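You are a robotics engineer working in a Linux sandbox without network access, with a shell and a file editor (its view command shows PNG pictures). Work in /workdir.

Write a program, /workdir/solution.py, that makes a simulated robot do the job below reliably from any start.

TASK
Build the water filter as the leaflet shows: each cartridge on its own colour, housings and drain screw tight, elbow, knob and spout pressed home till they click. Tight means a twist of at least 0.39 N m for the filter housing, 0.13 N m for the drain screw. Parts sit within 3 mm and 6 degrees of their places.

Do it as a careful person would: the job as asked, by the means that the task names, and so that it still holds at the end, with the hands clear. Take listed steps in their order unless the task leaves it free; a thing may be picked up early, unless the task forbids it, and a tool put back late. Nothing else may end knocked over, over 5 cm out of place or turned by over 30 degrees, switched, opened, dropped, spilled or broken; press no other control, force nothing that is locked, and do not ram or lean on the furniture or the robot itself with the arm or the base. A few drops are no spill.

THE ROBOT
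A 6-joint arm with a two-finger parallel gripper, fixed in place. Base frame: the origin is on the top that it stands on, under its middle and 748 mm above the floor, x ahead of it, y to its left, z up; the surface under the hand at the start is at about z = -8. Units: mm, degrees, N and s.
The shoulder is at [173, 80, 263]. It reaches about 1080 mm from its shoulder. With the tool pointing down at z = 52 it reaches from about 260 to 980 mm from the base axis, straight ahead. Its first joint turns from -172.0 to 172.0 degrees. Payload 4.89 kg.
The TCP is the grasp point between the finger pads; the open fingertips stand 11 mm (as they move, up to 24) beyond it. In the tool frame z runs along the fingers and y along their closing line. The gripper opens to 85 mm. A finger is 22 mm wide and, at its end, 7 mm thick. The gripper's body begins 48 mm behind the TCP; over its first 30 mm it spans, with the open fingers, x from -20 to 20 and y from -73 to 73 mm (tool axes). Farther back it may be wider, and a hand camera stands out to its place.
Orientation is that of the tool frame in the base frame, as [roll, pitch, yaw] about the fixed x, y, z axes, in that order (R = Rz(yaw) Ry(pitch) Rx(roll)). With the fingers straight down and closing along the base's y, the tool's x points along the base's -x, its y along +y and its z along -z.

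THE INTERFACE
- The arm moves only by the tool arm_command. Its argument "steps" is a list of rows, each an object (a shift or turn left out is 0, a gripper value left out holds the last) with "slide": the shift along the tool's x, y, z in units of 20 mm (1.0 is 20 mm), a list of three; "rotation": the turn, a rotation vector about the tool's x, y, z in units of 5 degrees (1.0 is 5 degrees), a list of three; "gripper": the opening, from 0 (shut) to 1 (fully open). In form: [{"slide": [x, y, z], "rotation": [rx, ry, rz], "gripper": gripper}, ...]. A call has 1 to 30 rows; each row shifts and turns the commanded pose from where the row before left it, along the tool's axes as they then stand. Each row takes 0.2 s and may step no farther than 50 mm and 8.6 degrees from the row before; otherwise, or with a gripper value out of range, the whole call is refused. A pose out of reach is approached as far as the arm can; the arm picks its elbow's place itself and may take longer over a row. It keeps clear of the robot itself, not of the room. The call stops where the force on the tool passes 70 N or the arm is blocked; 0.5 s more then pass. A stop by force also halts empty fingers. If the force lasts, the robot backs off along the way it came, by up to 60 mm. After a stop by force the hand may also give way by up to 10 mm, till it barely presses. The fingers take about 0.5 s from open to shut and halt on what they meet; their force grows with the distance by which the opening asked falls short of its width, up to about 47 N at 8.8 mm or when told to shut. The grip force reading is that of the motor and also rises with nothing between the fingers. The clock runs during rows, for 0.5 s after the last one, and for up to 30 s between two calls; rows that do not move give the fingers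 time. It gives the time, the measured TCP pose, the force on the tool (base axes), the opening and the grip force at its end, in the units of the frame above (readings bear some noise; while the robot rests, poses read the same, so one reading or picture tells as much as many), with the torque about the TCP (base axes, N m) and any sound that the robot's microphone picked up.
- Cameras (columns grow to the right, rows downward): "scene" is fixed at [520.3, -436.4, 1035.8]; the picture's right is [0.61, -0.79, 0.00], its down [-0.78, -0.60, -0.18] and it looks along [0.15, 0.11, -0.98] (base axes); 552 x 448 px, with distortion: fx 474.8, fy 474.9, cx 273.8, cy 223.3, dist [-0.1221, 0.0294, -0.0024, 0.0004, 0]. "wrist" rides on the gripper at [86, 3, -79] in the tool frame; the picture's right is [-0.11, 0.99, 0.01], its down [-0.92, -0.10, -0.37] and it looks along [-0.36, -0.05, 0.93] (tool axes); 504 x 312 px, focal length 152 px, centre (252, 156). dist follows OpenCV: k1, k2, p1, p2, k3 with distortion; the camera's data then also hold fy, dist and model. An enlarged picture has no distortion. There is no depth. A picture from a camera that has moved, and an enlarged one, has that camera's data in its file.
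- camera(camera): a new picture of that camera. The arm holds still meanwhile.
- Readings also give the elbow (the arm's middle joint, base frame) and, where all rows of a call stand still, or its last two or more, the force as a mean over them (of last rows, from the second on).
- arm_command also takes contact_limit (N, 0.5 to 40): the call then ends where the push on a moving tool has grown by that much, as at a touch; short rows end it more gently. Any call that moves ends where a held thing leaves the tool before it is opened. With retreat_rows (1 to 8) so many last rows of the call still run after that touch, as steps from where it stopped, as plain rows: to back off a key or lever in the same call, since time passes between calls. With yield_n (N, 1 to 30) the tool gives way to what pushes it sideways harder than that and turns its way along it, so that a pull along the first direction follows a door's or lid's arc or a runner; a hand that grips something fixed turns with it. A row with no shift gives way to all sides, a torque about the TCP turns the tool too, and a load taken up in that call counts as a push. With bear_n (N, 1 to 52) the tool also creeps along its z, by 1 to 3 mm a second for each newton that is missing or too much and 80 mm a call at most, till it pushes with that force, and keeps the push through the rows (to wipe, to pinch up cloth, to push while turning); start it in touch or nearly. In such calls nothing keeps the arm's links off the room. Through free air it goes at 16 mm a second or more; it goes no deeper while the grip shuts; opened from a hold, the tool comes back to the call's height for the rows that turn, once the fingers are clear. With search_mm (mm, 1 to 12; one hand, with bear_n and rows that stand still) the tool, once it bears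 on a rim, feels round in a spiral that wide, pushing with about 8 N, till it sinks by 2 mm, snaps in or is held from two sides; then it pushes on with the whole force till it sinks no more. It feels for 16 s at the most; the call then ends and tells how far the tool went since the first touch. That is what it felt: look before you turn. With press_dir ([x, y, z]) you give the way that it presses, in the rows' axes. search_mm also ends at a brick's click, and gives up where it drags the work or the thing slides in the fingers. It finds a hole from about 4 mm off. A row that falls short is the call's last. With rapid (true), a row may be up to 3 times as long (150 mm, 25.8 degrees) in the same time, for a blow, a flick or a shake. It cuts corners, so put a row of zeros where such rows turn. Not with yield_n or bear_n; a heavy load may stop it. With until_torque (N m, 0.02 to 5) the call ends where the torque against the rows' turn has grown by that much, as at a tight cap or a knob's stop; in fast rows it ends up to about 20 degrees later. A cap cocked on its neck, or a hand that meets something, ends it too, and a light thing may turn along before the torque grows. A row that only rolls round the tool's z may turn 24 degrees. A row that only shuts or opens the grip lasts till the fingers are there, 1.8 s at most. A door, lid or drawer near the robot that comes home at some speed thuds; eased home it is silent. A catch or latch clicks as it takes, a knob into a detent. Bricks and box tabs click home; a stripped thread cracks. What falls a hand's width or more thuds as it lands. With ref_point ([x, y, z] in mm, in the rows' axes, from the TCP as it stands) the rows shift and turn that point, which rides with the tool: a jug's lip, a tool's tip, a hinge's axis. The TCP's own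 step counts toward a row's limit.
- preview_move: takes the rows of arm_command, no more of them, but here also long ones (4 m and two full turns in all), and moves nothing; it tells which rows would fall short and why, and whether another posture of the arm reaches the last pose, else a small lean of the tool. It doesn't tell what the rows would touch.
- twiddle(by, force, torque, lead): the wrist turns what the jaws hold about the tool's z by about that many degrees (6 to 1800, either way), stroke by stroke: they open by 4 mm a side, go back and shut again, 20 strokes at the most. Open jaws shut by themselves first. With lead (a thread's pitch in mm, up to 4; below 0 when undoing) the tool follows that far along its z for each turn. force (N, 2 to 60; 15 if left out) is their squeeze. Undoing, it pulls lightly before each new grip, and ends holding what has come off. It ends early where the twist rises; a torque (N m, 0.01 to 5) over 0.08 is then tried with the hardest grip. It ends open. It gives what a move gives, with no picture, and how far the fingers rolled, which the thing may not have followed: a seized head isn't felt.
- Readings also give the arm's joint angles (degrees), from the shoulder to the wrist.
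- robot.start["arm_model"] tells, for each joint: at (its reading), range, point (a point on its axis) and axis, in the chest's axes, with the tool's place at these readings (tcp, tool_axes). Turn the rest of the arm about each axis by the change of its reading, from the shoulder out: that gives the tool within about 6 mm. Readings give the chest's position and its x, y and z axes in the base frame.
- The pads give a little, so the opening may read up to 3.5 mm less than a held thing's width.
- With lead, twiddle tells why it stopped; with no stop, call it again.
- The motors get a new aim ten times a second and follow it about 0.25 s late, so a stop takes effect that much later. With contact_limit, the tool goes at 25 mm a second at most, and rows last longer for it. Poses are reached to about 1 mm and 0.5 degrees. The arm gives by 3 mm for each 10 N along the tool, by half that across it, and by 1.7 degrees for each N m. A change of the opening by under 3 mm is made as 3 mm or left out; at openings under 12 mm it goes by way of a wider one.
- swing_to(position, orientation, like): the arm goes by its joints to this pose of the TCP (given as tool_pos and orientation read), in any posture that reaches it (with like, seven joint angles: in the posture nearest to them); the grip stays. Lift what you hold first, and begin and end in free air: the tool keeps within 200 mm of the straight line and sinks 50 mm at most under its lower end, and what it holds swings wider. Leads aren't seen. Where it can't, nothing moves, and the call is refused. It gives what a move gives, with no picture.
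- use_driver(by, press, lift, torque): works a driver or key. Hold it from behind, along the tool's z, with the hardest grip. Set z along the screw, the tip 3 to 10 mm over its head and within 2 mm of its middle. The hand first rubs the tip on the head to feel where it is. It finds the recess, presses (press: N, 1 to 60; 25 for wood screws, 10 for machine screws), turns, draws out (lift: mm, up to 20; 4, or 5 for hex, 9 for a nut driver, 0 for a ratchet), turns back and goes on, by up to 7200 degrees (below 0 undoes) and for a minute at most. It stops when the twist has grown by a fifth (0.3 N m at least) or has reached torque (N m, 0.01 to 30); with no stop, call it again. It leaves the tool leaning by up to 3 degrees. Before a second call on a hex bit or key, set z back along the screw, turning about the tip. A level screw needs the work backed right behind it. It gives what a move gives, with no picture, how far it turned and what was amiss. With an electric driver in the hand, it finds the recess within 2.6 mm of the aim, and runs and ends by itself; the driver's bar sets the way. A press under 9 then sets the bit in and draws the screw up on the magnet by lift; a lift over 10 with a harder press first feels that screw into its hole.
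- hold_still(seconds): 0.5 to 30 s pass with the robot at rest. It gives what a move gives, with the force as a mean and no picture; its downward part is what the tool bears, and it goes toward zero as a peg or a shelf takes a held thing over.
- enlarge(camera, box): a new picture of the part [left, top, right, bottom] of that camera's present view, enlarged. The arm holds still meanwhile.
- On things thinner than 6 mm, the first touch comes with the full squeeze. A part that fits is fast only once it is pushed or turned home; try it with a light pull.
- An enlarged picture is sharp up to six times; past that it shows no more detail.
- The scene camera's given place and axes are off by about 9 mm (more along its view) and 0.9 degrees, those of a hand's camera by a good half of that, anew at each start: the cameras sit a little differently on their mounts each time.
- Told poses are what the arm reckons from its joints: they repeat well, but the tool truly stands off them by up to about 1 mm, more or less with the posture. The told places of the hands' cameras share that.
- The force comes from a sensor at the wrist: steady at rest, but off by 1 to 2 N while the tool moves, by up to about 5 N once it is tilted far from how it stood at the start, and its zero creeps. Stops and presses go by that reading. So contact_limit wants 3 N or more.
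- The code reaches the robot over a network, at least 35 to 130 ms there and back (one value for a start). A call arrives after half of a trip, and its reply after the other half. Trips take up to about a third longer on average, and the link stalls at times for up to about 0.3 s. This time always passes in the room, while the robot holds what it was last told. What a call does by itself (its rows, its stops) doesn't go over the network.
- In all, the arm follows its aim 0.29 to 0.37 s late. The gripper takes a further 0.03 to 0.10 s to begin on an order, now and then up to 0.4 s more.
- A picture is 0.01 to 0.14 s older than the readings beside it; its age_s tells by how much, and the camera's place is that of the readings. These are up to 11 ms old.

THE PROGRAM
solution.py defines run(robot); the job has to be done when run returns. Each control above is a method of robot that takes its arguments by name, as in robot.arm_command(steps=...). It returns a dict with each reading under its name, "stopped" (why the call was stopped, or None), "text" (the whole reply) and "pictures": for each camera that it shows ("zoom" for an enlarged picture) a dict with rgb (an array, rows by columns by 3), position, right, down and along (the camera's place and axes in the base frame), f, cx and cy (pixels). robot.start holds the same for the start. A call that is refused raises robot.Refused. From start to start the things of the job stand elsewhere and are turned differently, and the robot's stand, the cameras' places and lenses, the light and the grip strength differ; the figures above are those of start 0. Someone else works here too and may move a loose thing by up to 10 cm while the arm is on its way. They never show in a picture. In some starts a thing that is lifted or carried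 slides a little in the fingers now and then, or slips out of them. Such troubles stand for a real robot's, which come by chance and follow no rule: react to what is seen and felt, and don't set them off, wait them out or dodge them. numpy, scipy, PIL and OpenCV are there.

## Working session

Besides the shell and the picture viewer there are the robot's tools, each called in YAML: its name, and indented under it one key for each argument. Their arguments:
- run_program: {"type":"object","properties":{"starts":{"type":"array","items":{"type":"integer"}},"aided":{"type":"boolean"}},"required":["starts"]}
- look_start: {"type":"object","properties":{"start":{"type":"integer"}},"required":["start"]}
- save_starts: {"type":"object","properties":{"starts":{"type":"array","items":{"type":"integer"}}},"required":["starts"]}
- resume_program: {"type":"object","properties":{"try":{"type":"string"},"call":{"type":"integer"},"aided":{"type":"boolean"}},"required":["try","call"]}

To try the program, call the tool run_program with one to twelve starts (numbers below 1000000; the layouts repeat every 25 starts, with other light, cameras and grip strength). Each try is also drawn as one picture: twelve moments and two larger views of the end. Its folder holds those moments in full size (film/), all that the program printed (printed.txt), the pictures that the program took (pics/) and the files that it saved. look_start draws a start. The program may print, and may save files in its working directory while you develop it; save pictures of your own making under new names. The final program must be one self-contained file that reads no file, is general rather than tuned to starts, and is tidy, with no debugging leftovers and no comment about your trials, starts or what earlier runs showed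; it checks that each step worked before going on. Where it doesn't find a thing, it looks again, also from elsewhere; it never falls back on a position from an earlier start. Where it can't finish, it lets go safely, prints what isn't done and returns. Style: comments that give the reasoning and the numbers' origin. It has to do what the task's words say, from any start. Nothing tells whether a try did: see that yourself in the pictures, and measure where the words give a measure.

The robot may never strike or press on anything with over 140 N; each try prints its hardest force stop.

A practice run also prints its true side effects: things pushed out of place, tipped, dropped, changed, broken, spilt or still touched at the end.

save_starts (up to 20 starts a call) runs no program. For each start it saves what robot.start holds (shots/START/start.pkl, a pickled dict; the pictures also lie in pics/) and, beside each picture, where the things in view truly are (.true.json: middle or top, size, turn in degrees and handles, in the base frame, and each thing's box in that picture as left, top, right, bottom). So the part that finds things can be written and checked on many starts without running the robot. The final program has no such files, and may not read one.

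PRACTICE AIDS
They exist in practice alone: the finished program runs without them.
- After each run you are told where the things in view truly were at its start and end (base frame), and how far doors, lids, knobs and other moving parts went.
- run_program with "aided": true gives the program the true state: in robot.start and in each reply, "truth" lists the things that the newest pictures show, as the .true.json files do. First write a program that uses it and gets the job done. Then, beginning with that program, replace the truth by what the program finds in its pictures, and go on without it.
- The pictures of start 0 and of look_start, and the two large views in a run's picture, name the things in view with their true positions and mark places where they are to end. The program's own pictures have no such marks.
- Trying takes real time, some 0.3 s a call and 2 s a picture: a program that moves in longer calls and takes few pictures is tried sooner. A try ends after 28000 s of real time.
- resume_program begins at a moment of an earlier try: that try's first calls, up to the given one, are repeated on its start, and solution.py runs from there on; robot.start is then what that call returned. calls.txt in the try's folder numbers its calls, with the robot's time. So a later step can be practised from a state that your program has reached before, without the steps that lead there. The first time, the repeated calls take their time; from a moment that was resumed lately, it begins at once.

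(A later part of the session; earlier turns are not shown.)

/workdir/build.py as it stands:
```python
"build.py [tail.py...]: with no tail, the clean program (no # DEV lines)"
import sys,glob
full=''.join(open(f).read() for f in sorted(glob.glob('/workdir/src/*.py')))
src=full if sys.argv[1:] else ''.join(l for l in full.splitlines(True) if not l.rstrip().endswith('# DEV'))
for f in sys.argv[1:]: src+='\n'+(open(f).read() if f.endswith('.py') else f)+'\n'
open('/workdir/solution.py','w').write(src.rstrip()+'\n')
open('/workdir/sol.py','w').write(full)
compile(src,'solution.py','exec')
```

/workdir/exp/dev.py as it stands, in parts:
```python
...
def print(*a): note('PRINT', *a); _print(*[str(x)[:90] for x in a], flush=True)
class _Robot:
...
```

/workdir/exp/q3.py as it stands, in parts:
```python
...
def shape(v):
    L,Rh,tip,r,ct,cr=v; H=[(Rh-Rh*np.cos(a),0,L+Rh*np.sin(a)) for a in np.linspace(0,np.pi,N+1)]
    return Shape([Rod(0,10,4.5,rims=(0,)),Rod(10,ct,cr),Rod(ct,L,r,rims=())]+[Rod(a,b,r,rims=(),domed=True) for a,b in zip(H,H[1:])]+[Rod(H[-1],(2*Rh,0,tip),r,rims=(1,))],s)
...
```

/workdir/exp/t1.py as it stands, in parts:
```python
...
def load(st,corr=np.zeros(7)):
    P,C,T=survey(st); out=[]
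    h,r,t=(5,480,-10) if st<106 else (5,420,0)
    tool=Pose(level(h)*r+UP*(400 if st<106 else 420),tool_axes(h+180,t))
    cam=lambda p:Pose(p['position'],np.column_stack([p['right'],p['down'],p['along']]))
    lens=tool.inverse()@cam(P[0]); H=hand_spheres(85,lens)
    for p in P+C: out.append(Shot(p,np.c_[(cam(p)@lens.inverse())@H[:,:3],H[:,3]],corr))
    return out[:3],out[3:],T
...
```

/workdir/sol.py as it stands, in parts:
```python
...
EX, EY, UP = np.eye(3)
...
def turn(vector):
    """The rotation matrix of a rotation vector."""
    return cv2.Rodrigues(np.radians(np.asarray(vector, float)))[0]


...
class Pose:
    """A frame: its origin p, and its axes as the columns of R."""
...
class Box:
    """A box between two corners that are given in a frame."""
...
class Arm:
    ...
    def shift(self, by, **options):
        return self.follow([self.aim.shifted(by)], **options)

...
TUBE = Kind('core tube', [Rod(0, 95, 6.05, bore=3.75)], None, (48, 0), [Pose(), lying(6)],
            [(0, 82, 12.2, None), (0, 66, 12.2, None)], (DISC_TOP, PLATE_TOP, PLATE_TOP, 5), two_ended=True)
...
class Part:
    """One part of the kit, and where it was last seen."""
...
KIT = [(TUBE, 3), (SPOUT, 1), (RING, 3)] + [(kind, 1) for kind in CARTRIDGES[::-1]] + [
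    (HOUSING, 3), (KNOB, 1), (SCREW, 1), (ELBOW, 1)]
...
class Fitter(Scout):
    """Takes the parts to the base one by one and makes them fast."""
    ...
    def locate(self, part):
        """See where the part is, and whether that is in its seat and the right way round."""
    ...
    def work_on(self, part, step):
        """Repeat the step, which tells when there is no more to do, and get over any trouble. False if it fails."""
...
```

```bash
cd /workdir; cut -c1-140 runs/074_start314/notes.txt; grep -n "def glance" -A16 src/h_scout.py; grep -n "def match" -A32 src/h_scout.py | grep -v DEV; grep -n "def hover" -A6 src/g_plan.py
```

```text
602 #3   stroke 330
604 #6   base 0.53 [ 1.9 -1.9 -0. ] 0.59 [ 667.4 -237.9   -7. ]
616 #14   catch [ 2.1 -1.  10.1] [-1.1  3.1 -1.1] True
617 #15   catch [ 2.1 -1.  10.1] [-2.7  1.1 -1. ] True
625 #17   turned 330 [ 2.9 -0.6  7.3] [ 0.9  2.2 -0.4] 0.05 39.6 23.9 False
636 #19   turned 660 [ 3.  -0.7  4.9] [1.  2.3 0.1] 0.07 39.6 19.1 False
658 #24   turned 989 [ 2.8 -0.7  2.1] [ 2.2  4.3 -1.3] 0.05 39.6 25.1 False
677 #28   turned 1254 [ 2.2 -0.2 -0. ] [-3.2  1.2 -0.5] -0.25 39.6 23.2 stopped in row 25: the torque grew by th
684 #30     lean [-10.9   2.7  23.5] [ 684.3 -214.1  170.7]
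685 #31     lean [-13.1   1.   29.5] [ 684.3 -214.1  170.7]
686 #32     lean [-13.9   4.1  34.9] [ 684.3 -214.1  170.7]
687 #33     twist -164.0 0.29 [-13.6   3.7  33.9] [ 684.3 -214.1  170.7]
688 #34     twist -162.4 0.5 [-15.1   4.6  34.7] [ 684.3 -214.1  170.7]
689 #35     twist -160.7 0.9 [-16.5   4.1  35.7] [ 684.3 -214.1  170.6]
693 #39   match housing 1 0.56 [0.9 0.8 1.3] 0.4 
693 #39   sits [0.2 1.1 1.3] lean 0.4 yaw 0.0
693 #39   proud 1.3
693 #39 PRINT True True 1.3364868004702544
113:    def glance(self, part, spread=RESTING, least=LIKELY):
114-        """Refine the part's pose from where the hand is. False if it isn't there, None if it is hidden."""
115-        shots = [self.camera.look(part.pose @ part.shape.skin)]
116-        if not self.in_view(part, shots):
117-            note('  hidden', part.kind.name)  # DEV
118-            return None
119-        pose, share = self.match(part, shots, spread)
120-        if share > least:
121-            part.pose = pose
122-        return bool(share > least)
123-
124-    def inspect(self, part):
125-        """Match the part more freely, and from two sides."""
126-        shots = self.views(part, part.pose @ part.shape.skin, 230, 0.45)
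127-        return self.match(part, shots, LOOSE) if self.in_view(part, shots) else (part.pose, 0.0)
128-
129-    def in_view(self, part, shots):
132:    def match(self, part, shots, spread):
133-        """The pose near the part's own that suits the pictures best, and the share of its outline that is there."""
134-        shape, solids = part.shape, self.bench.solids(part)
135-        pose, share = fit(shape, part.pose, shots, spread, 5.0, solids)
136-        # A part that has shifted, leant over or turned still has some of its lines in place, so these are tried too.
137-        shifts = ground_grid((0, 0), 15 if spread[0] > 1 else 2.4, 0, 1.2)
138-        other, rival = seek(shape, part.variants(spread == LOOSE), shifts, shots, spread, solids)
139-        marks = np.vstack([shape.middle, part.jutting])
140-        apart = np.linalg.norm(other @ marks - pose @ marks, axis=1).max()
141-        if rival > share + (0.05 if apart > 4 else 0.15) and (
142-                part.has_room(other, solids) or not part.has_room(pose, solids)):
144-            pose, share = other, rival
145-        if spread in (SEATED, LOOSE) if part.kind is RING else spread == LOOSE and LIKELY < share < CERTAIN:
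146-            other, rival = part.prop_up(pose, shots[0].eye, shots, solids)
148-            if rival > share + (0.04 if part.kind is RING else 0.15) and part.has_room(other, solids):
150-                pose, share = other, rival
152-        # A bare boss has much the outline of a ring, and a wooden edge that of a tube, but not their colours.
153-        red, green, _ = colour = part.colour(pose, shots, solids) / self.bench.white
154-        # A bare cartridge has that of a housing, but of one that stands deeper than its thread lets it.
155-        homes = [self.bench.on_base(at, HOUSING.home) for at in BOSSES]
156-        sunk = any(dist(pose.p[:2], home[:2]) < 15 and pose.p[2] < home[2] - 3.5 for home in homes)
157-        genuine = {RING: green < 0.8 * red, TUBE: suits(colour, TUBE), HOUSING: not sunk}
158-        return pose, share * genuine.get(part.kind, True)
159-
160-    def leads(self, part, overviews):
161-        """Poses that the part may have: its last one, then what shows round there, then all over the bench."""
162-        bench = self.bench
163-
164-        def showing(shots, places):
217:    def hover(self, part, pose):
218-        """The height from which the hand comes down on a part."""
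219-        return max(CLUTTER, (pose @ part.shape.skin)[:, 2].max() + 20 - self.bench.table)
220-
221-    def put_cost(self, part, grasp, pose, drop, around):
222-        """The cost of setting the part down at the pose, from that far above, and leaving it."""
223-        tool, opening = pose @ grasp.hold.inverse(), grasp.width + RELEASE
```

```bash
cd /workdir && cat > exp/p75.py <<'EOF'
def run(robot):
    "from 067_start317 call 523: rebuild the state by hand, then let the job code fetch the tube from the wall"
    robot = _Robot(robot)
    start = dict(robot.start); start.update(robot.camera(camera='wrist'))
    start['arm_model'] = _pk.load(open('/workdir/shots/17/start.pkl', 'rb'))['arm_model']
    robot.start = start
    f = Fitter(robot); b = f.bench
    L = _pk.load(open('/workdir/runs/068_start317/log.pkl', 'rb'))
    x = [x for x in L['states'] if sum(p[0] == 'core tube' and p[2] is not None for p in x['parts']) == 2][0]
    P = lambda p: p and Pose(*p); B = lambda v: v and Box(-v[2], v[2], Pose(v[0], v[1]))
    f.camera.lens = f.planner.lens = Pose(*L['lens']); f.camera.correction = L['cal'][3]
    b.base, b.scale, b.table, b.white, b.walls, b.rack, b.boards = P(x['base']), x['scale'], x['table'], x['white'], [B(v) for v in x['walls']], B(x['rack']), [B(v) for v in x['boards']]
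    b.centre = b.base.p; b.ridge = [B(x['ridge'])]
    for name, pose, at, facing, seated, fast in x['parts']:
        p = Part([k for k, _ in KIT if k.name == name][0], b.scale, P(pose)); p.at, p.facing, p.seated, p.fast = at, facing, seated, fast; b.parts.append(p)
    part = [p for p in b.parts if p.kind is TUBE and p.at is not None and not p.seated][0]
    other = [p for p in b.parts if p.kind is TUBE and p.at is None][0]
    other.pose = Pose((681, -586, other.pose.p[2]))
    R = turn(UP * 12) @ turn(EY * 90); part.pose = Pose((623, -762, 0) - R @ part.shape.middle, R)
    f.arm.shift((-15, 15, 20))
    f.locate(part)
    print(f.work_on(part, f.install), part.seated, part.proud)
EOF
python3 build.py exp/dev.py exp/p75.py
```

```text
(no output)
```

resume_program:
  try: "067_start317"
  call: 523

```text
start 317: the program ran to its end; ended at 580 s after 41 calls; force stops 0; side effects: none; picture: runs/075_start317/film.png
truly, at the start (base frame, mm): filter base middle [597.0, -259.0, 16.0], turned 134.0 degrees; seal ring middle [468.0, -312.0, 9.0], turned -49.0 degrees; core tube middle [626.0, -621.0, 47.0], turned 146.0 degrees; sediment cartridge middle [535.0, -45.0, 37.0], turned 117.0 degrees; seal ring middle [490.0, -397.0, 9.0], turned 115.0 degrees; core tube middle [680.0, -586.0, 47.0], turned 54.0 degrees; carbon cartridge middle [611.0, -85.0, 37.0], turned -8.0 degrees; seal ring middle [524.0, -480.0, 9.0], turned -68.0 degrees; core tube middle [735.0, -551.0, 47.0], turned -13.0 degrees; resin cartridge middle [418.0, -77.0, 37.0], turned 48.0 degrees; filter housing middle [386.0, -191.0, 51.0], turned 122.0 degrees; filter housing middle [264.0, -342.0, 20.0], turned 87.0 degrees; filter housing middle [466.0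, 67.0, 20.0], turned -67.0 degrees; inlet elbow middle [795.0, -268.0, 1.0], turned 87.0 degrees; drain screw middle [760.0, -636.0, 6.0], turned -76.0 degrees; flow knob middle [789.0, -597.0, 8.0], turned 122.0 degrees
truly, at the end (base frame, mm): filter base middle [598.0, -258.0, 16.0], turned 134.0 degrees; seal ring middle [526.0, -218.0, 24.0], turned -35.0 degrees; core tube middle [580.0, -274.0, 71.0], turned -165.0 degrees; sediment cartridge middle [535.0, -45.0, 37.0], turned 117.0 degrees; seal ring middle [636.0, -331.0, 24.0], turned 144.0 degrees; core tube middle [681.0, -586.0, 47.0], turned 54.0 degrees; carbon cartridge middle [611.0, -85.0, 37.0], turned -8.0 degrees; seal ring middle [580.0, -275.0, 24.0], turned -48.0 degrees; core tube middle [635.0, -331.0, 71.0], turned -45.0 degrees; resin cartridge middle [418.0, -77.0, 37.0], turned 48.0 degrees; filter housing middle [386.0, -191.0, 51.0], turned 122.0 degrees; filter housing middle [264.0, -342.0, 20.0], turned 87.0 degrees; filter housing middle [466.0, 67.0, 20.0], turned -67.0 degrees; inlet elbow middle [795.0, -268.0, 1.0], turned 87.0 degrees; drain screw middle [760.0, -636.0, 6.0], turned -76.0 degrees; flow knob middle [789.0, -597.0, 8.0], turned 122.0 degrees
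True True 0.8446421726461608
```

```bash
cd /workdir; cut -c1-150 runs/075_start317/notes.txt
```

```text
536 #9   match core tube 2 0.62 [-0.2  0.3 -0.4] 0.5 
536 #9   sits [-379.8  306.5  -71.1] lean 89.5 yaw 0.0
536 #9   plan az 12 tilt 50 -> az 135 tilt -39 cost 14 16 [ 579.  -275.6   21.3]
546 #17   match core tube 1 0.77 [-0.2 -0.3  0.1] 0.1 
554 #21   gripped 12.5 12.7 [-3.3  2.1  3.1] 62.3
554 #22   match core tube 1 0.70 [ 0.9 -0.1  0. ] 0.4 
556 #23   weight 0.6 0.02
556 #28   route (500, 600) 330 -2
562 #29   tight [ 575.6 -772.1  161.2]
571 #32   in hand 0.55 0.55 aside 1.5 [ 0.7 -0.1  1. ] [ 0.1 -1.1  0.5]  
571 #33   base 0.85 [1.  1.6 0. ] 0.14 [ 597.8 -256.8   -6.4]
571 #34   guide 0.82 [-0.   0.1  0. ]
574 #37   over [-0.4 -0.9 13.9] 3.7
577 #38   down [-0.2 -0.4  1. ] [-1.8  2.3  4.1] stopped in row 10: the force on the tool
580 #41   match core tube 1 0.62 [-0.6  0.3  0.8] 0.5 
580 #41   sits [0.7 0.2 0.8] lean 0.5 yaw 0.0
580 #41   sits [0.7 0.2 0.8] lean 0.5 yaw 0.0
580 #41   proud 0.8
580 #41 PRINT True True 0.8446421726461608
```

```bash
cd /workdir && python3 build.py exp/dev.py && rm -rf tmp/src_076 && cp -r src tmp/src_076; df -h /workdir | tail -1; free -m | head -2
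```

```text
/dev/vda        252G  8.5G   73G  11% /
               total        used        free      shared  buff/cache   available
Mem:            3984         410        3453          13         398        3574
```

run_program:
  starts: [318,319,320,321,322,323,324,325,326,327]

```text
start 318: the program ran to its end; ended at 1484 s after 1616 calls; force stops 0; side effects: none; picture: runs/076_start318/film.png
truly, at the start (base frame, mm): filter base middle [587.0, -109.0, 22.0], turned -38.0 degrees; seal ring middle [405.0, -142.0, 14.0], turned 124.0 degrees; core tube middle [700.0, -446.0, 54.0], turned -134.0 degrees; sediment cartridge middle [347.0, -3.0, 43.0], turned -64.0 degrees; seal ring middle [480.0, -200.0, 14.0], turned 131.0 degrees; core tube middle [750.0, -400.0, 54.0], turned 137.0 degrees; carbon cartridge middle [617.0, 9.0, 43.0], turned 17.0 degrees; seal ring middle [553.0, -257.0, 14.0], turned 161.0 degrees; core tube middle [800.0, -353.0, 54.0], turned 105.0 degrees; resin cartridge middle [387.0, 121.0, 43.0], turned 94.0 degrees; filter housing middle [367.0, -233.0, 26.0], turned -56.0 degrees; filter housing middle [461.0, 55.0, 26.0], turned -37.0 degrees; filter housing middle [344.0, 206.0, 26.0], turned -28.0 degrees; inlet elbow middle [795.0, -158.0, 6.0], turned -36.0 degrees; drain screw middle [515.0, -371.0, 11.0], turned 88.0 degrees; flow knob middle [807.0, -421.0, 13.0], turned -168.0 degrees
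truly, at the end (base frame, mm): filter base middle [585.0, -109.0, 22.0], turned -38.0 degrees; seal ring middle [535.0, -38.0, 30.0], turned 157.0 degrees; sediment cartridge middle [535.0, -37.0, 84.0], turned -65.0 degrees; seal ring middle [601.0, -88.0, 30.0], turned 148.0 degrees; carbon cartridge middle [601.0, -89.0, 84.0], turned -4.0 degrees; seal ring middle [666.0, -139.0, 30.0], turned 177.0 degrees; resin cartridge middle [666.0, -140.0, 84.0], turned 65.0 degrees; filter housing middle [666.0, -140.0, 93.0], turned 11.0 degrees; filter housing middle [600.0, -89.0, 93.0], turned -125.0 degrees; filter housing middle [535.0, -38.0, 93.0], turned 160.0 degrees; inlet elbow middle [465.0, -72.0, 47.0], turned -40.0 degrees; drain screw middle [525.0, -118.0, 41.0], turned 37.0 degrees; flow knob middle [591.0, -169.0, 43.0], turned -131.0 degrees; filter spout middle [630.0, -228.0, 99.0], turned -38.0 degrees; seal rest middle [480.0, -203.0, 5.0], turned -37.0 degrees
The water filter is built.

start 319: the program ran to its end; ended at 1630 s after 1250 calls; force stops 0; side effects: none; picture: runs/076_start319/film.png
truly, at the start (base frame, mm): filter base middle [616.0, -218.0, 15.0], turned -38.0 degrees; seal ring middle [453.0, -276.0, 7.0], turned -61.0 degrees; core tube middle [777.0, -516.0, 46.0], turned -121.0 degrees; sediment cartridge middle [659.0, -49.0, 35.0], turned 175.0 degrees; seal ring middle [519.0, -338.0, 7.0], turned 129.0 degrees; core tube middle [804.0, -455.0, 46.0], turned 24.0 degrees; carbon cartridge middle [751.0, -173.0, 35.0], turned -32.0 degrees; seal ring middle [595.0, -398.0, 7.0], turned 131.0 degrees; core tube middle [830.0, -393.0, 46.0], turned 105.0 degrees; resin cartridge middle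 [426.0, -352.0, 35.0], turned -158.0 degrees; filter housing middle [360.0, -149.0, 19.0], turned 147.0 degrees; filter housing middle [215.0, -155.0, 19.0], turned -136.0 degrees; filter housing middle [479.0, -59.0, 19.0], turned 3.0 degrees; inlet elbow middle [855.0, -514.0, -1.0], turned -154.0 degrees; drain screw middle [677.0, -532.0, 4.0], turned 115.0 degrees; flow knob middle [992.0, -376.0, 6.0], turned -12.0 degrees
truly, at the end (base frame, mm): filter base middle [616.0, -217.0, 15.0], turned -38.0 degrees; sediment cartridge middle [568.0, -148.0, 76.0], turned 163.0 degrees; seal ring middle [695.0, -248.0, 23.0], turned 145.0 degrees; carbon cartridge middle [631.0, -198.0, 76.0], turned -49.0 degrees; seal ring middle [631.0, -198.0, 23.0], turned 147.0 degrees; resin cartridge middle [695.0, -248.0, 76.0], turned -125.0 degrees; filter housing middle [632.0, -198.0, 84.0], turned -158.0 degrees; filter housing middle [568.0, -148.0, 84.0], turned -158.0 degrees; filter housing middle [695.0, -248.0, 84.0], turned 23.0 degrees; inlet elbow middle [500.0, -180.0, 39.0], turned -37.0 degrees; drain screw middle [558.0, -226.0, 34.0], turned 41.0 degrees; flow knob middle [621.0, -276.0, 36.0], turned 54.0 degrees; filter spout middle [659.0, -334.0, 90.0], turned -39.0 degrees; seal rest middle [519.0, -336.0, -2.0], turned -41.0 degrees
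The water filter is built.

start 320: the program ran to its end; ended at 1455 s after 1019 calls; force stops 0; side effects: none; picture: runs/076_start320/film.png
truly, at the start (base frame, mm): filter base middle [689.0, -111.0, 21.0], turned -46.0 degrees; seal ring middle [467.0, -180.0, 14.0], turned 142.0 degrees; core tube middle [797.0, -455.0, 53.0], turned -177.0 degrees; sediment cartridge middle [605.0, -458.0, 41.0], turned 173.0 degrees; seal ring middle [549.0, -222.0, 14.0], turned 161.0 degrees; core tube middle [851.0, -416.0, 53.0], turned -98.0 degrees; carbon cartridge middle [517.0, -350.0, 41.0], turned -77.0 degrees; seal ring middle [618.0, -262.0, 14.0], turned -21.0 degrees; core tube middle [904.0, -376.0, 53.0], turned 25.0 degrees; resin cartridge middle [379.0, -303.0, 41.0], turned -115.0 degrees; filter housing middle [525.0, 184.0, 25.0], turned 53.0 degrees; filter housing middle [415.0, -13.0, 25.0], turned -130.0 degrees; filter housing middle [315.0, -118.0, 25.0], turned -47.0 degrees; inlet elbow middle [894.0, -163.0, 5.0], turned -160.0 degrees; drain screw middle [760.0, -314.0, 10.0], turned 57.0 degrees; flow knob middle [991.0, -379.0, 12.0], turned -151.0 degrees
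truly, at the end (base frame, mm): filter base middle [690.0, -112.0, 21.0], turned -46.0 degrees; sediment cartridge middle [652.0, -36.0, 82.0], turned 73.0 degrees; seal ring middle [707.0, -95.0, 29.0], turned -174.0 degrees; carbon cartridge middle [708.0, -95.0, 82.0], turned -40.0 degrees; seal ring middle [764.0, -154.0, 29.0], turned -60.0 degrees; resin cartridge middle [764.0, -154.0, 82.0], turned -78.0 degrees; filter housing middle [764.0, -154.0, 90.0], turned 40.0 degrees; filter housing middle [652.0, -36.0, 90.0], turned -48.0 degrees; filter housing middle [708.0, -95.0, 90.0], turned -64.0 degrees; inlet elbow middle [580.0, -59.0, 45.0], turned -46.0 degrees; drain screw middle [631.0, -112.0, 40.0], turned -122.0 degrees; flow knob middle [687.0, -171.0, 42.0], turned -43.0 degrees; filter spout middle [717.0, -234.0, 96.0], turned -46.0 degrees; seal rest middle [545.0, -224.0, 4.0], turned -28.0 degrees
core tube: it has slipped out of the jaws
white cartridge: it has slipped out of the jaws
The water filter is built.

start 321: the program ran to its end; ended at 1343 s after 1002 calls; force stops 0; side effects: none; picture: runs/076_start321/film.png
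truly, at the start (base frame, mm): filter base middle [683.0, -261.0, 14.0], turned -53.0 degrees; seal ring middle [427.0, -295.0, 6.0], turned -41.0 degrees; core tube middle [760.0, -546.0, 47.0], turned -99.0 degrees; sediment cartridge middle [783.0, -218.0, 36.0], turned -42.0 degrees; seal ring middle [488.0, -366.0, 6.0], turned 135.0 degrees; core tube middle [811.0, -501.0, 47.0], turned 109.0 degrees; carbon cartridge middle [518.0, -129.0, 36.0], turned 178.0 degrees; seal ring middle [546.0, -439.0, 6.0], turned 128.0 degrees; core tube middle [862.0, -456.0, 47.0], turned 67.0 degrees; resin cartridge middle [580.0, -79.0, 36.0], turned 91.0 degrees; filter housing middle [394.0, -78.0, 19.0], turned 159.0 degrees; filter housing middle [598.0, 116.0, 19.0], turned -13.0 degrees; filter housing middle [285.0, -225.0, 18.0], turned 50.0 degrees; inlet elbow middle [778.0, -611.0, -1.0], turned -78.0 degrees; drain screw middle [667.0, -528.0, 4.0], turned 167.0 degrees; flow knob middle [618.0, -570.0, 5.0], turned 42.0 degrees
truly, at the end (base frame, mm): filter base middle [677.0, -254.0, 14.0], turned -70.0 degrees; seal ring middle [672.0, -168.0, 23.0], turned -46.0 degrees; sediment cartridge middle [672.0, -168.0, 77.0], turned -64.0 degrees; seal ring middle [700.0, -246.0, 23.0], turned 132.0 degrees; carbon cartridge middle [700.0, -246.0, 77.0], turned 168.0 degrees; seal ring middle [729.0, -324.0, 23.0], turned 127.0 degrees; resin cartridge middle [729.0, -324.0, 77.0], turned 72.0 degrees; filter housing middle [701.0, -246.0, 85.0], turned 9.0 degrees; filter housing middle [729.0, -324.0, 85.0], turned 0.0 degrees; filter housing middle [672.0, -168.0, 85.0], turned 13.0 degrees; inlet elbow middle [596.0, -160.0, 40.0], turned -70.0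 degrees; drain screw middle [622.0, -231.0, 34.0], turned -79.0 degrees; flow knob middle [650.0, -308.0, 36.0], turned 109.0 degrees; filter spout middle [652.0, -380.0, 91.0], turned -70.0 degrees; seal rest middle [490.0, -367.0, -3.0], turned -52.0 degrees
drain screw: the jaws missed it
The water filter is built.

start 322: the program ran to its end; ended at 3910 s after 2703 calls; force stops 0; side effects: none; picture: runs/076_start322/film.png
truly, at the start (base frame, mm): filter base middle [734.0, -202.0, 21.0], turned -38.0 degrees; seal ring middle [549.0, -233.0, 11.0], turned -22.0 degrees; core tube middle [832.0, -470.0, 55.0], turned 166.0 degrees; sediment cartridge middle [474.0, 47.0, 43.0], turned -109.0 degrees; seal ring middle [616.0, -283.0, 11.0], turned 115.0 degrees; core tube middle [892.0, -430.0, 55.0], turned 115.0 degrees; carbon cartridge middle [611.0, 192.0, 43.0], turned -128.0 degrees; seal ring middle [682.0, -332.0, 11.0], turned 156.0 degrees; core tube middle [953.0, -391.0, 55.0], turned -63.0 degrees; resin cartridge middle [669.0, 32.0, 43.0], turned 119.0 degrees; filter housing middle [389.0, -221.0, 25.0], turned 29.0 degrees; filter housing middle [542.0, -9.0, 25.0], turned -121.0 degrees; filter housing middle [748.0, -55.0, 25.0], turned 146.0 degrees; inlet elbow middle [621.0, -380.0, 4.0], turned -5.0 degrees; drain screw middle [965.0, -499.0, 9.0], turned -78.0 degrees; flow knob middle [855.0, -305.0, 10.0], turned 29.0 degrees
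truly, at the end (base frame, mm): filter base middle [741.0, -199.0, 21.0], turned -44.0 degrees; seal ring middle [695.0, -119.0, 29.0], turned -13.0 degrees; sediment cartridge middle [695.0, -118.0, 87.0], turned -123.0 degrees; seal ring middle [822.0, -240.0, 29.0], turned 109.0 degrees; carbon cartridge middle [759.0, -179.0, 87.0], turned -174.0 degrees; seal ring middle [759.0, -180.0, 29.0], turned 149.0 degrees; resin cartridge middle [822.0, -240.0, 87.0], turned 98.0 degrees; filter housing middle [759.0, -179.0, 96.0], turned 123.0 degrees; filter housing middle [696.0, -119.0, 96.0], turned 108.0 degrees; filter housing middle [823.0, -240.0, 96.0], turned -151.0 degrees; inlet elbow middle [619.0, -147.0, 48.0], turned -43.0 degrees; drain screw middle [677.0, -202.0, 41.0], turned -15.0 degrees; flow knob middle [874.0, -292.0, 11.0], turned -135.0 degrees; filter spout middle [1019.0, -323.0, 75.0], turned 78.0 degrees
knob: it is nowhere to be seen
knob: it is nowhere to be seen
knob: it is nowhere to be seen
knob: it is nowhere to be seen
knob: it is nowhere to be seen
knob: it is nowhere to be seen
knob: it is nowhere to be seen
knob: it is nowhere to be seen
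knob: it is nowhere to be seen
The work ends here: Trouble("the knob can't be fitted")
Not fitted: spout, knob

start 323: the program ran to its end; ended at 1303 s after 1060 calls; force stops 0; side effects: none; picture: runs/076_start323/film.png
truly, at the start (base frame, mm): filter base middle [700.0, -149.0, 21.0], turned -35.0 degrees; seal ring middle [550.0, -195.0, 11.0], turned 108.0 degrees; core tube middle [806.0, -440.0, 56.0], turned 53.0 degrees; sediment cartridge middle [460.0, -380.0, 44.0], turned 66.0 degrees; seal ring middle [603.0, -266.0, 11.0], turned 131.0 degrees; core tube middle [853.0, -384.0, 56.0], turned 65.0 degrees; carbon cartridge middle [519.0, -89.0, 44.0], turned -14.0 degrees; seal ring middle [661.0, -329.0, 11.0], turned -57.0 degrees; core tube middle [900.0, -327.0, 56.0], turned 50.0 degrees; resin cartridge middle [565.0, 192.0, 44.0], turned 148.0 degrees; filter housing middle [577.0, 9.0, 25.0], turned -151.0 degrees; filter housing middle [417.0, -10.0, 25.0], turned 137.0 degrees; filter housing middle [376.0, -136.0, 25.0], turned -131.0 degrees; inlet elbow middle [975.0, -384.0, 4.0], turned -117.0 degrees; drain screw middle [862.0, -473.0, 9.0], turned -98.0 degrees; flow knob middle [935.0, -359.0, 11.0], turned -108.0 degrees
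truly, at the end (base frame, mm): filter base middle [700.0, -150.0, 21.0], turned -35.0 degrees; seal ring middle [716.0, -128.0, 30.0], turned 124.0 degrees; sediment cartridge middle [643.0, -75.0, 88.0], turned 117.0 degrees; seal ring middle [789.0, -178.0, 30.0], turned 146.0 degrees; carbon cartridge middle [717.0, -127.0, 88.0], turned -12.0 degrees; seal ring middle [643.0, -77.0, 30.0], turned -29.0 degrees; resin cartridge middle [789.0, -179.0, 88.0], turned 99.0 degrees; filter housing middle [789.0, -178.0, 97.0], turned 64.0 degrees; filter housing middle [643.0, -76.0, 97.0], turned -29.0 degrees; filter housing middle [716.0, -127.0, 97.0], turned -42.0 degrees; inlet elbow middle [570.0, -117.0, 48.0], turned -33.0 degrees; drain screw middle [637.0, -163.0, 42.0], turned -28.0 degrees; flow knob middle [710.0, -214.0, 44.0], turned -35.0 degrees; filter spout middle [756.0, -276.0, 104.0], turned -34.0 degrees; seal rest middle [605.0, -264.0, 2.0], turned -47.0 degrees
elbow: held like this, it leaves the hand no room
The water filter is built.

start 324: the program ran to its end; ended at 1443 s after 1312 calls; force stops 0; side effects: none; picture: runs/076_start324/film.png
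truly, at the start (base frame, mm): filter base middle [672.0, -302.0, 22.0], turned -54.0 degrees; seal ring middle [490.0, -330.0, 14.0], turned 128.0 degrees; core tube middle [797.0, -616.0, 57.0], turned -144.0 degrees; sediment cartridge middle [671.0, -89.0, 45.0], turned -123.0 degrees; seal ring middle [557.0, -391.0, 14.0], turned -36.0 degrees; core tube middle [844.0, -561.0, 57.0], turned 154.0 degrees; carbon cartridge middle [604.0, 5.0, 45.0], turned -33.0 degrees; seal ring middle [619.0, -458.0, 14.0], turned 141.0 degrees; core tube middle [890.0, -506.0, 57.0], turned -92.0 degrees; resin cartridge middle [422.0, 39.0, 45.0], turned -104.0 degrees; filter housing middle [308.0, -299.0, 27.0], turned -171.0 degrees; filter housing middle [414.0, -158.0, 27.0], turned -30.0 degrees; filter housing middle [568.0, -137.0, 27.0], turned 24.0 degrees; inlet elbow middle [554.0, -502.0, 6.0], turned -55.0 degrees; drain screw middle [524.0, -448.0, 11.0], turned 41.0 degrees; flow knob middle [672.0, -598.0, 13.0], turned 61.0 degrees
truly, at the end (base frame, mm): filter base middle [673.0, -303.0, 22.0], turned -55.0 degrees; seal ring middle [644.0, -217.0, 31.0], turned 144.0 degrees; sediment cartridge middle [551.0, -188.0, 18.0], turned 120.0 degrees; carbon cartridge middle [695.0, -288.0, 88.0], turned -43.0 degrees; seal ring middle [695.0, -287.0, 31.0], turned 156.0 degrees; core tube middle [550.0, -188.0, 17.0], turned 120.0 degrees; resin cartridge middle [746.0, -359.0, 88.0], turned -133.0 degrees; filter housing middle [695.0, -288.0, 98.0], turned 162.0 degrees; filter housing middle [745.0, -359.0, 98.0], turned -123.0 degrees; filter housing middle [505.0, 3.0, 28.0], turned -66.0 degrees; inlet elbow middle [554.0, -502.0, 6.0],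 turned -55.0 degrees; drain screw middle [524.0, -448.0, 11.0], turned 41.0 degrees; flow knob middle [672.0, -598.0, 13.0], turned 61.0 degrees; filter spout middle [934.0, -422.0, 76.0], turned 95.0 degrees; spinner lid middle [380.0, 174.0, 11.0], turned -83.0 degrees; hub cap middle [359.0, 27.0, 5.0], turned 119.0 degrees
white cartridge: it is nowhere to be seen
white cartridge: it is nowhere to be seen
white cartridge: it is nowhere to be seen
white cartridge: it is nowhere to be seen
white cartridge: it is nowhere to be seen
The work ends here: Trouble("the housing can't be fitted")
Not fitted: spout, housing, knob, drain screw, elbow

start 325: the program ran to its end; ended at 1074 s after 769 calls; force stops 0; side effects: none; picture: runs/076_start325/film.png
truly, at the start (base frame, mm): filter base middle [732.0, -354.0, 17.0], turned -43.0 degrees; seal ring middle [530.0, -347.0, 7.0], turned 141.0 degrees; core tube middle [856.0, -679.0, 52.0], turned -34.0 degrees; sediment cartridge middle [529.0, -32.0, 40.0], turned -97.0 degrees; seal ring middle [577.0, -432.0, 7.0], turned 115.0 degrees; core tube middle [900.0, -621.0, 52.0], turned 95.0 degrees; carbon cartridge middle [466.0, -232.0, 40.0], turned 50.0 degrees; seal ring middle [634.0, -506.0, 7.0], turned 124.0 degrees; core tube middle [945.0, -563.0, 52.0], turned -8.0 degrees; resin cartridge middle [671.0, -160.0, 40.0], turned -80.0 degrees; filter housing middle [594.0, -202.0, 22.0], turned -141.0 degrees; filter housing middle [360.0, -251.0, 21.0], turned -91.0 degrees; filter housing middle [807.0, -218.0, 22.0], turned 110.0 degrees; inlet elbow middle [660.0, -598.0, 0.0], turned 108.0 degrees; drain screw middle [491.0, -467.0, 5.0], turned -41.0 degrees; flow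 knob middle [593.0, -673.0, 7.0], turned 101.0 degrees
truly, at the end (base frame, mm): filter base middle [734.0, -354.0, 17.0], turned -47.0 degrees; seal ring middle [754.0, -335.0, 26.0], turned 169.0 degrees; sediment cartridge middle [693.0, -271.0, 84.0], turned -107.0 degrees; seal ring middle [816.0, -400.0, 26.0], turned 130.0 degrees; carbon cartridge middle [754.0, -335.0, 84.0], turned 61.0 degrees; seal ring middle [693.0, -270.0, 26.0], turned 151.0 degrees; resin cartridge middle [815.0, -400.0, 84.0], turned -83.0 degrees; filter housing middle [693.0, -270.0, 93.0], turned -106.0 degrees; filter housing middle [754.0, -335.0, 93.0], turned -94.0 degrees; filter housing middle [815.0, -400.0, 93.0], turned -16.0 degrees; inlet elbow middle [614.0, -295.0, 44.0], turned -45.0 degrees; drain screw middle [669.0, -354.0, 38.0], turned -8.0 degrees; flow knob middle [731.0, -419.0, 40.0], turned -137.0 degrees; filter spout middle [763.0, -488.0, 99.0], turned -46.0 degrees; pinion gear middle [356.0, -140.0, 1.0], turned -96.0 degrees
The water filter is built.

start 326: the program ran to its end; ended at 1296 s after 972 calls; force stops 0; side effects: none; picture: runs/076_start326/film.png
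truly, at the start (base frame, mm): filter base middle [727.0, -232.0, 25.0], turned -44.0 degrees; seal ring middle [535.0, -253.0, 15.0], turned 120.0 degrees; core tube middle [828.0, -532.0, 61.0], turned -65.0 degrees; sediment cartridge middle [451.0, 22.0, 49.0], turned 61.0 degrees; seal ring middle [598.0, -320.0, 15.0], turned 107.0 degrees; core tube middle [877.0, -476.0, 61.0], turned -152.0 degrees; carbon cartridge middle [542.0, 61.0, 49.0], turned -47.0 degrees; seal ring middle [665.0, -385.0, 15.0], turned -46.0 degrees; core tube middle [927.0, -420.0, 61.0], turned 54.0 degrees; resin cartridge middle [616.0, 18.0, 49.0], turned 133.0 degrees; filter housing middle [352.0, -96.0, 30.0], turned -23.0 degrees; filter housing middle [400.0, -209.0, 30.0], turned -136.0 degrees; filter housing middle [505.0, -107.0, 30.0], turned 121.0 degrees; inlet elbow middle [722.0, -548.0, 8.0], turned 24.0 degrees; drain screw middle [590.0, -468.0, 13.0], turned 108.0 degrees; flow knob middle [521.0, -503.0, 15.0], turned -67.0 degrees
truly, at the end (base frame, mm): filter base middle [725.0, -232.0, 25.0], turned -45.0 degrees; seal ring middle [680.0, -147.0, 34.0], turned 134.0 degrees; sediment cartridge middle [680.0, -148.0, 94.0], turned 57.0 degrees; seal ring middle [809.0, -277.0, 34.0], turned 124.0 degrees; carbon cartridge middle [745.0, -212.0, 94.0], turned -74.0 degrees; seal ring middle [745.0, -212.0, 34.0], turned -32.0 degrees; resin cartridge middle [809.0, -276.0, 94.0], turned 116.0 degrees; filter housing middle [745.0, -212.0, 103.0], turned -98.0 degrees; filter housing middle [680.0, -147.0, 103.0], turned -110.0 degrees; filter housing middle [809.0, -276.0, 103.0], turned -21.0 degrees; inlet elbow middle [600.0, -175.0, 53.0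], turned -45.0 degrees; drain screw middle [659.0, -234.0, 47.0], turned 100.0 degrees; flow knob middle [723.0, -298.0, 49.0], turned 46.0 degrees; filter spout middle [759.0, -369.0, 109.0], turned -42.0 degrees; seal rest middle [595.0, -318.0, 6.0], turned -44.0 degrees
The water filter is built.

start 327: the program ran to its end; ended at 1279 s after 931 calls; force stops 0; side effects: none; picture: runs/076_start327/film.png
truly, at the start (base frame, mm): filter base middle [689.0, -344.0, 18.0], turned -36.0 degrees; seal ring middle [552.0, -420.0, 9.0], turned -39.0 degrees; core tube middle [801.0, -714.0, 53.0], turned 78.0 degrees; sediment cartridge middle [532.0, -253.0, 41.0], turned -103.0 degrees; seal ring middle [629.0, -469.0, 9.0], turned 134.0 degrees; core tube middle [847.0, -656.0, 53.0], turned -171.0 degrees; carbon cartridge middle [519.0, -117.0, 41.0], turned 155.0 degrees; seal ring middle [708.0, -532.0, 9.0], turned 122.0 degrees; core tube middle [893.0, -598.0, 53.0], turned -96.0 degrees; resin cartridge middle [346.0, -390.0, 41.0], turned -105.0 degrees; filter housing middle [411.0, -157.0, 23.0], turned -81.0 degrees; filter housing middle [659.0, -138.0, 23.0], turned 127.0 degrees; filter housing middle [602.0, -5.0, 23.0], turned 18.0 degrees; inlet elbow middle [593.0, -570.0, 1.0], turned -88.0 degrees; drain screw middle [872.0, -339.0, 6.0], turned 165.0 degrees; flow knob middle [836.0, -451.0, 7.0], turned 51.0 degrees
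truly, at the end (base frame, mm): filter base middle [689.0, -344.0, 18.0], turned -37.0 degrees; seal ring middle [705.0, -322.0, 27.0], turned -28.0 degrees; sediment cartridge middle [633.0, -268.0, 86.0], turned -90.0 degrees; seal ring middle [777.0, -375.0, 27.0], turned 130.0 degrees; carbon cartridge middle [706.0, -322.0, 86.0], turned 151.0 degrees; resin cartridge middle [777.0, -376.0, 86.0], turned -72.0 degrees; filter housing middle [705.0, -322.0, 95.0], turned 79.0 degrees; filter housing middle [633.0, -268.0, 95.0], turned 109.0 degrees; filter housing middle [777.0, -375.0, 95.0], turned -163.0 degrees; inlet elbow middle [559.0, -307.0, 46.0], turned -37.0 degrees; drain screw middle [625.0, -355.0, 39.0], turned -103.0 degrees; flow knob middle [697.0, -409.0, 41.0], turned -82.0 degrees; filter spout middle [741.0, -472.0, 101.0], turned -37.0 degrees
knob: it is not where it was
The water filter is built.
```

```bash
cd /workdir; n=$(grep -n "PRINT white" runs/076_start324/notes.txt | head -1 | cut -d: -f1); p=$(grep -n "PART 8" runs/076_start324/notes.txt | cut -d: -f1); sed -n "${p},${n}p" runs/076_start324/notes.txt | grep -v "turned\|twist\|lean \[" | cut -c1-130 | head -90
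```

```text
345 #384 PART 8 white cartridge -76.0
345 #385   match core tube 1 0.73 [ 0.1 -0.9  3.2] 0.5 
345 #385   sits [ 0.5 -0.7  3.2] lean 0.5 yaw 0.0
345 #385   sits [ 0.5 -0.7  3.2] lean 0.5 yaw 0.0
345 #385   proud 3.2
345 #385   plan az 154 tilt 0 -> az 150 tilt 0 cost 1 2 [ 642.5 -215.    41.8]
350 #388   match white cartridge 1 0.84 [-0.1  0.5  0.3] 0.3 
356 #392   gripped 42.1 41.5 [-0.5  0.8  0.2] 94.6
356 #393   match white cartridge 1 0.83 [0.5 0.  0.3] 0.4 
358 #394   weight 0.3 0.07
361 #398   in hand 0.82 0.82 aside 1.0 [-0.7 -0.1  0.4] [ 0.1 -0.7  0. ]  
361 #399   base 0.73 [ 0.2 -0.2 -0. ] 0.08 [ 671.4 -302.3   -2.1]
361 #400   guide 0.43 [-0.1  0.3  0. ]
365 #403   over [ 0.4 -0.4 99.6] -0.4
373 #406   down [ 0.3 -0.5  0.3] [-1.1  0.6  1.1] stopped in row 9: the force on the tool 
376 #409   match white cartridge 1 0.78 [-1.2 -0.2  2. ] 0.7 
376 #409   sits [-0.6 -1.1  2. ] lean 0.7 yaw 0.0
376 #409   sits [-0.6 -1.1  2. ] lean 0.7 yaw 0.0
376 #409   proud 2.0
376 #444 PART 9 housing 76.0
376 #445   match orange cartridge 1 0.89 [-0.7  0.7  0.7] 1.2 
376 #445   sits [-1.1 -0.2  0.7] lean 1.2 yaw 0.0
376 #445   sits [-1.1 -0.2  0.7] lean 1.2 yaw 0.0
376 #445   proud 0.7
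376 #445   plan az 150 tilt 40 -> az 225 tilt -50 cost 11 16 [ 744.6 -357.1   43.2]
383 #449   match housing 1 0.57 [-0.1 -0.7 -0.1] 0.1 
391 #453   gripped 58.3 58.3 [ 0.9  0.  -0.5] 94.3
391 #455   match housing 1 0.59 [-0.4  0.  -0.9] 0.0 
393 #456   weight 3.2 0.18
400 #460   in hand 0.51 0.49 aside 1.0 [ 0.1  0.1 -0.4] [ 0. -1. -0.]  
400 #461   base 0.64 [ 0.4 -0.8 -0. ] 0.44 [ 671.8 -302.8   -2.1]
400 #462   guide 0.50 [-0.3 -0.1  0. ]
403 #465   over [ 0.4  0.4 97.9] -1.8
411 #468   down [-0.4 -0.1 -0.3] [-2.8 -0.3 -2.5] stopped in row 8: the force on the tool 
415 #471   match housing 1 0.67 [-1.8 -1.5  1.8] 1.2 
415 #471   sits [ 0.  -2.4  1.8] lean 1.2 yaw 0.0
415 #471   sits [ 0.  -2.4  1.8] lean 1.2 yaw 0.0
415 #471   proud 10.8
415 #471   stroke 330
420 #475   base 0.65 [ 0.2  0.4 -0. ] 0.53 [ 671.7 -302.6   -2.1]
486 #499   match housing 1 0.62 [ 0.3 -0.3  2.1] 0.5 
486 #499   sits [0.4 0.  2.1] lean 0.5 yaw 0.0
486 #499   proud 2.1
486 #499 PART 10 housing 0.0
486 #500   match black cartridge 1 0.72 [ 0.3  0.2 -0.7] 0.4 
486 #500   sits [-0.1  0.3 -0.7] lean 0.4 yaw 0.0
486 #500   sits [-0.1  0.3 -0.7] lean 0.4 yaw 0.0
486 #500   proud -0.7
486 #526   plan az 9 tilt 40 -> az 150 tilt -50 cost 16 19 [ 693.9 -286.7   43.2]
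502 #532   match housing 1 0.59 [-0.7 -0.1  0. ] 0.3 
511 #536   gripped 58.3 58.3 [-3.3  1.4  0.3] 94.6
511 #538   match housing 1 0.57 [ 0.3 -0.2 -0.1] 0.8 
512 #539   weight 2.6 0.11
521 #545   in hand 0.57 0.59 aside 0.8 [ 0.2 -0.2 -0.4] [-0.1 -0.7  0.2]  
521 #546   base 0.68 [ 0.5 -0.  -0. ] 0.14 [ 672.2 -302.6   -2.1]
521 #547   guide 0.60 [ 0.3 -0.1  0. ]
524 #550   over [ 0.2 -0.2 97.9] -0.6
532 #553   down [-0.  -0.1 -0.7] [ 1.8 -1.9 -5.6] stopped in row 8: the force on the tool 
536 #556   match housing 1 0.62 [-1.4  0.7  2.6] 1.5 
536 #556   sits [-1.4 -0.7  2.6] lean 1.5 yaw 0.0
536 #556   sits [-1.4 -0.7  2.6] lean 1.5 yaw 0.0
536 #556   proud 11.6
536 #556   stroke 330
545 #562   base 0.67 [ 0.6 -0.6 -0. ] 0.32 [ 673.1 -303.3   -2.1]
613 #586   slow way out
616 #588   match housing 1 0.62 [-0.1 -0.3  1.3] 0.4 
616 #588   sits [ 0.2 -0.3  1.3] lean 0.4 yaw 0.0
616 #588   proud 1.3
616 #588 PART 11 housing -76.0
616 #589   match white cartridge 1 0.04 [-0.1 -0.5 -2.2] 0.6 
616 #591   base 0.52 [-0.3  0.1  0. ] 0.16 [ 672.7 -303.2   -2.1]
622 #597   match white cartridge 2 0.21 [-1.6  2.  -3.6] 0.5 
630 #607   candidate white cartridge 0.32 [ 605.7 -263.7   65.6] 0.1209440135239464
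655 #614   rival 0.12 0.18 [-5.6 12.5  1.8]
655 #614   match white cartridge 2 0.18 [-4.4 10.7  0.7] 0.8 
655 #614   candidate white cartridge 0.30 [ 642.4 -194.4   60. ] 0.9481782627718253
660 #620   match white cartridge 2 0.36 [-1.3 -2.7  1.6] 6.1 
660 #620   candidate white cartridge 0.25 [ 568.8 -179.4   29.6] 0.9323650672925944
666 #626   match white cartridge 2 0.18 [-0.1 -1.5 -1.2] 2.1 
666 #626   candidate white cartridge 0.25 [ 712.9 -325.9  100.3] 0.9760686205642692
671 #632   match white cartridge 2 0.23 [-2.2 -0.9  2.8] 1.3 
671 #632   candidate white cartridge 0.25 [ 625.2 -239.2   68.6] 0.7164624961816272
676 #638   rival 0.17 0.32 [6.1 6.9 0.2]
676 #638   match white cartridge 2 0.32 [15.9 12.8  5. ] 11.0 
676 #638   candidate white cartridge 0.25 [ 540.5 -195.7   29.6] 0.7712338588624732
682 #645   match white cartridge 2 0.21 [ 3.  -0.2  0.2] 4.5 
700 #689   candidate white cartridge 0.30 [509.4   7.7  22.1] 0.32818098742284163
737 #695   match white cartridge 2 0.28 [1.6 0.7 0.8] 1.2 
737 #695   candidate white cartridge 0.27 [ 525.4 -201.    29. ] 0.9806980558436658
744 #701   match white cartridge 2 0.19 [ 1.3  0.2 -1.3] 1.7 
```

```bash
cd /workdir && python3 exp/v.py 076_start324 475 532 537 546 562 626; awk '$2>="#526" && $2<="#546"' runs/076_start324/notes.txt | grep -i "route\|tight"; grep -n "def lift" -B1 -A3 src/i_job.py | head -3; sed -n 538,546p runs/076_start324/calls.txt
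```

```text
84-
85:    def lift(self, by):
86-        """Lift the held part free. No part weighs over 2 N, so a harder pull means that it is caught."""
538 510.8 s enlarge
539 512.5 s arm_command
540 512.6 s preview_move
541 512.7 s preview_move
542 519.4 s arm_command
543 521.2 s arm_command
544 521.2 s enlarge
545 521.3 s enlarge
546 521.5 s enlarge
```

View /workdir/tmp/m1.png

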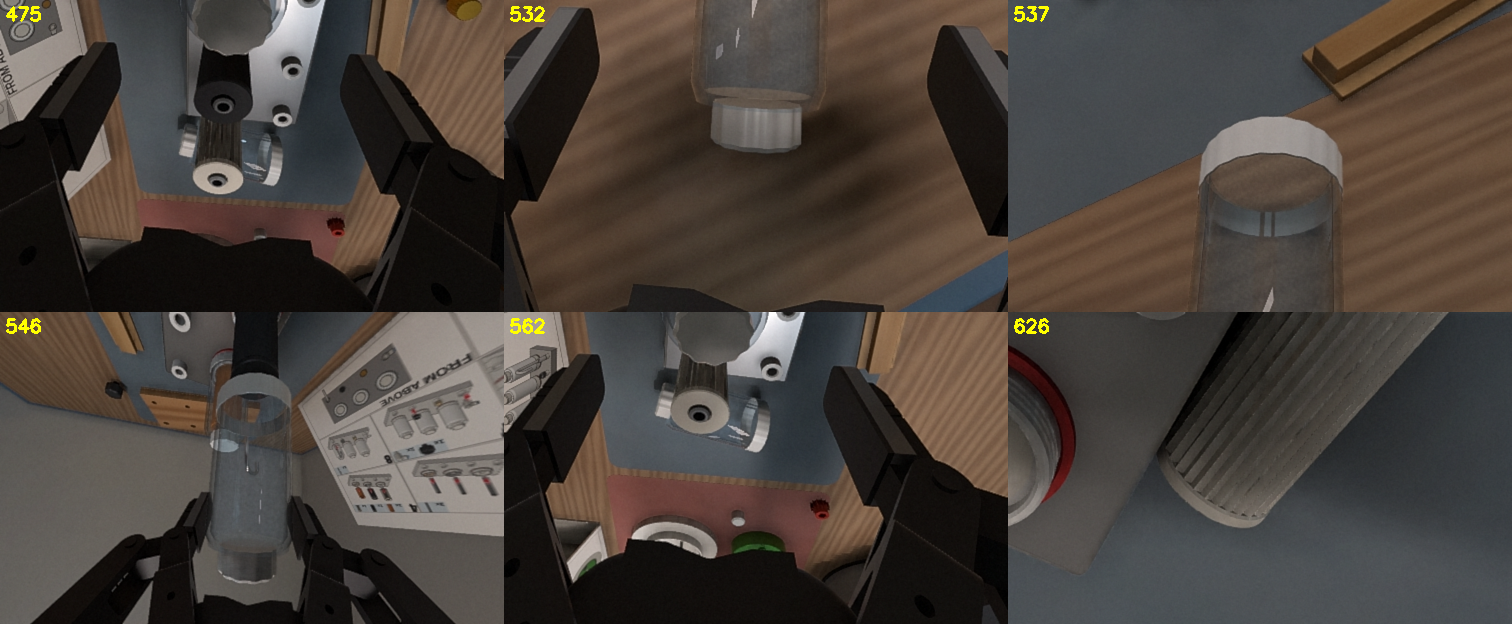

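```bash
cd /workdir && sed -n '/#562 /,/#588 /p' runs/076_start324/notes.txt | cut -c1-150; sed -n 562,588p runs/076_start324/calls.txt | awk '{printf "%s %s %s; ", $1,$2,substr($4,1,3)}'; grep -n "def rolls" -A16 src/g_plan.py; ls runs/076_start324/film
```

```text
545 #562   base 0.67 [ 0.6 -0.6 -0. ] 0.32 [ 673.1 -303.3   -2.1]
557 #567   turned 330 [ 0.6 -0.7  5.8] [-0.5  0.2  0.4] 0.08 38.9 26.9 False
568 #569   turned 660 [ 0.4 -0.6  3.8] [-1.   0.6  0.2] 0.05 38.9 26.5 False
591 #574   turned 990 [ 0.3 -0.6  1.3] [-1.1  1.   0.2] 0.08 38.9 27.4 False
601 #577   turned 1066 [ 0.2 -0.7  0.6] [-1.7  0.4  0.1] -0.06 38.5 24.3 stopped in row 18: the torque grew by th
606 #579     lean [-7.2  4.3 22.2] [ 695.1 -287.5  173.5]
606 #580     lean [-7.5  5.4 28.3] [ 695.1 -287.5  173.5]
607 #581     lean [-10.1   6.1  32.8] [ 695.1 -287.5  173.5]
608 #582     twist -163.2 0.15 [-8.8  5.2 33.1] [ 695.1 -287.5  173.4]
609 #583     twist -161.8 0.37 [-9.4  7.2 33.4] [ 695.1 -287.5  173.4]
610 #584     twist -160.3 0.74 [-9.1  4.9 30.8] [ 695.1 -287.5  173.4]
613 #586   slow way out
616 #588   match housing 1 0.62 [-0.1 -0.3  1.3] 0.4 
562 545.4 enl; 563 547.1 arm; 564 548.9 arm; 565 550.2 arm; 566 551.5 arm; 567 557.0 arm; 568 562.4 arm; 569 567.9 arm; 570 573.5 arm; 571 574.4 arm; 572 581.9 arm; 573 588.7 arm; 574 590.8 arm; 575 595.8 arm; 576 596.7 arm; 577 601.3 arm; 578 604.2 arm; 579 605.6 arm; 580 606.5 arm; 581 607.4 arm; 582 608.3 arm; 583 609.3 arm; 584 610.4 arm; 585 611.3 arm; 586 612.6 arm; 587 615.5 arm; 588 615.5 enl; 369:    def rolls(self, point, opening, obstacles):
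370-        """The widest run of poses, 5 degrees apart, in which the upright hand has room at the point."""
371-        body, runs = self.body(opening), [[]]
372-        upright = Pose(point, tool_axes(heading(point) + 180))
373-        q = self.kinematics.joints(upright)
374-        for roll in range(-165, 166, 5) if q is not None else ():
375-            pose = upright @ Pose(R=turn(UP * (roll - q[5])))
376-            if self.least_gap(pose, body, obstacles) > 0.5:
377-                runs[-1].append(pose)
378-            else:
379-                runs.append([])
380-        if not any(runs):
381-            raise Trouble('no room for the hand there')
382-        return max(runs, key=len)
383-
384-
00_0s.png
01_67s.png
02_113s.png
03_164s.png
04_231s.png
05_319s.png
06_448s.png
07_627s.png
08_922s.png
09_1145s.png
10_1353s.png
11_1443s.png
```

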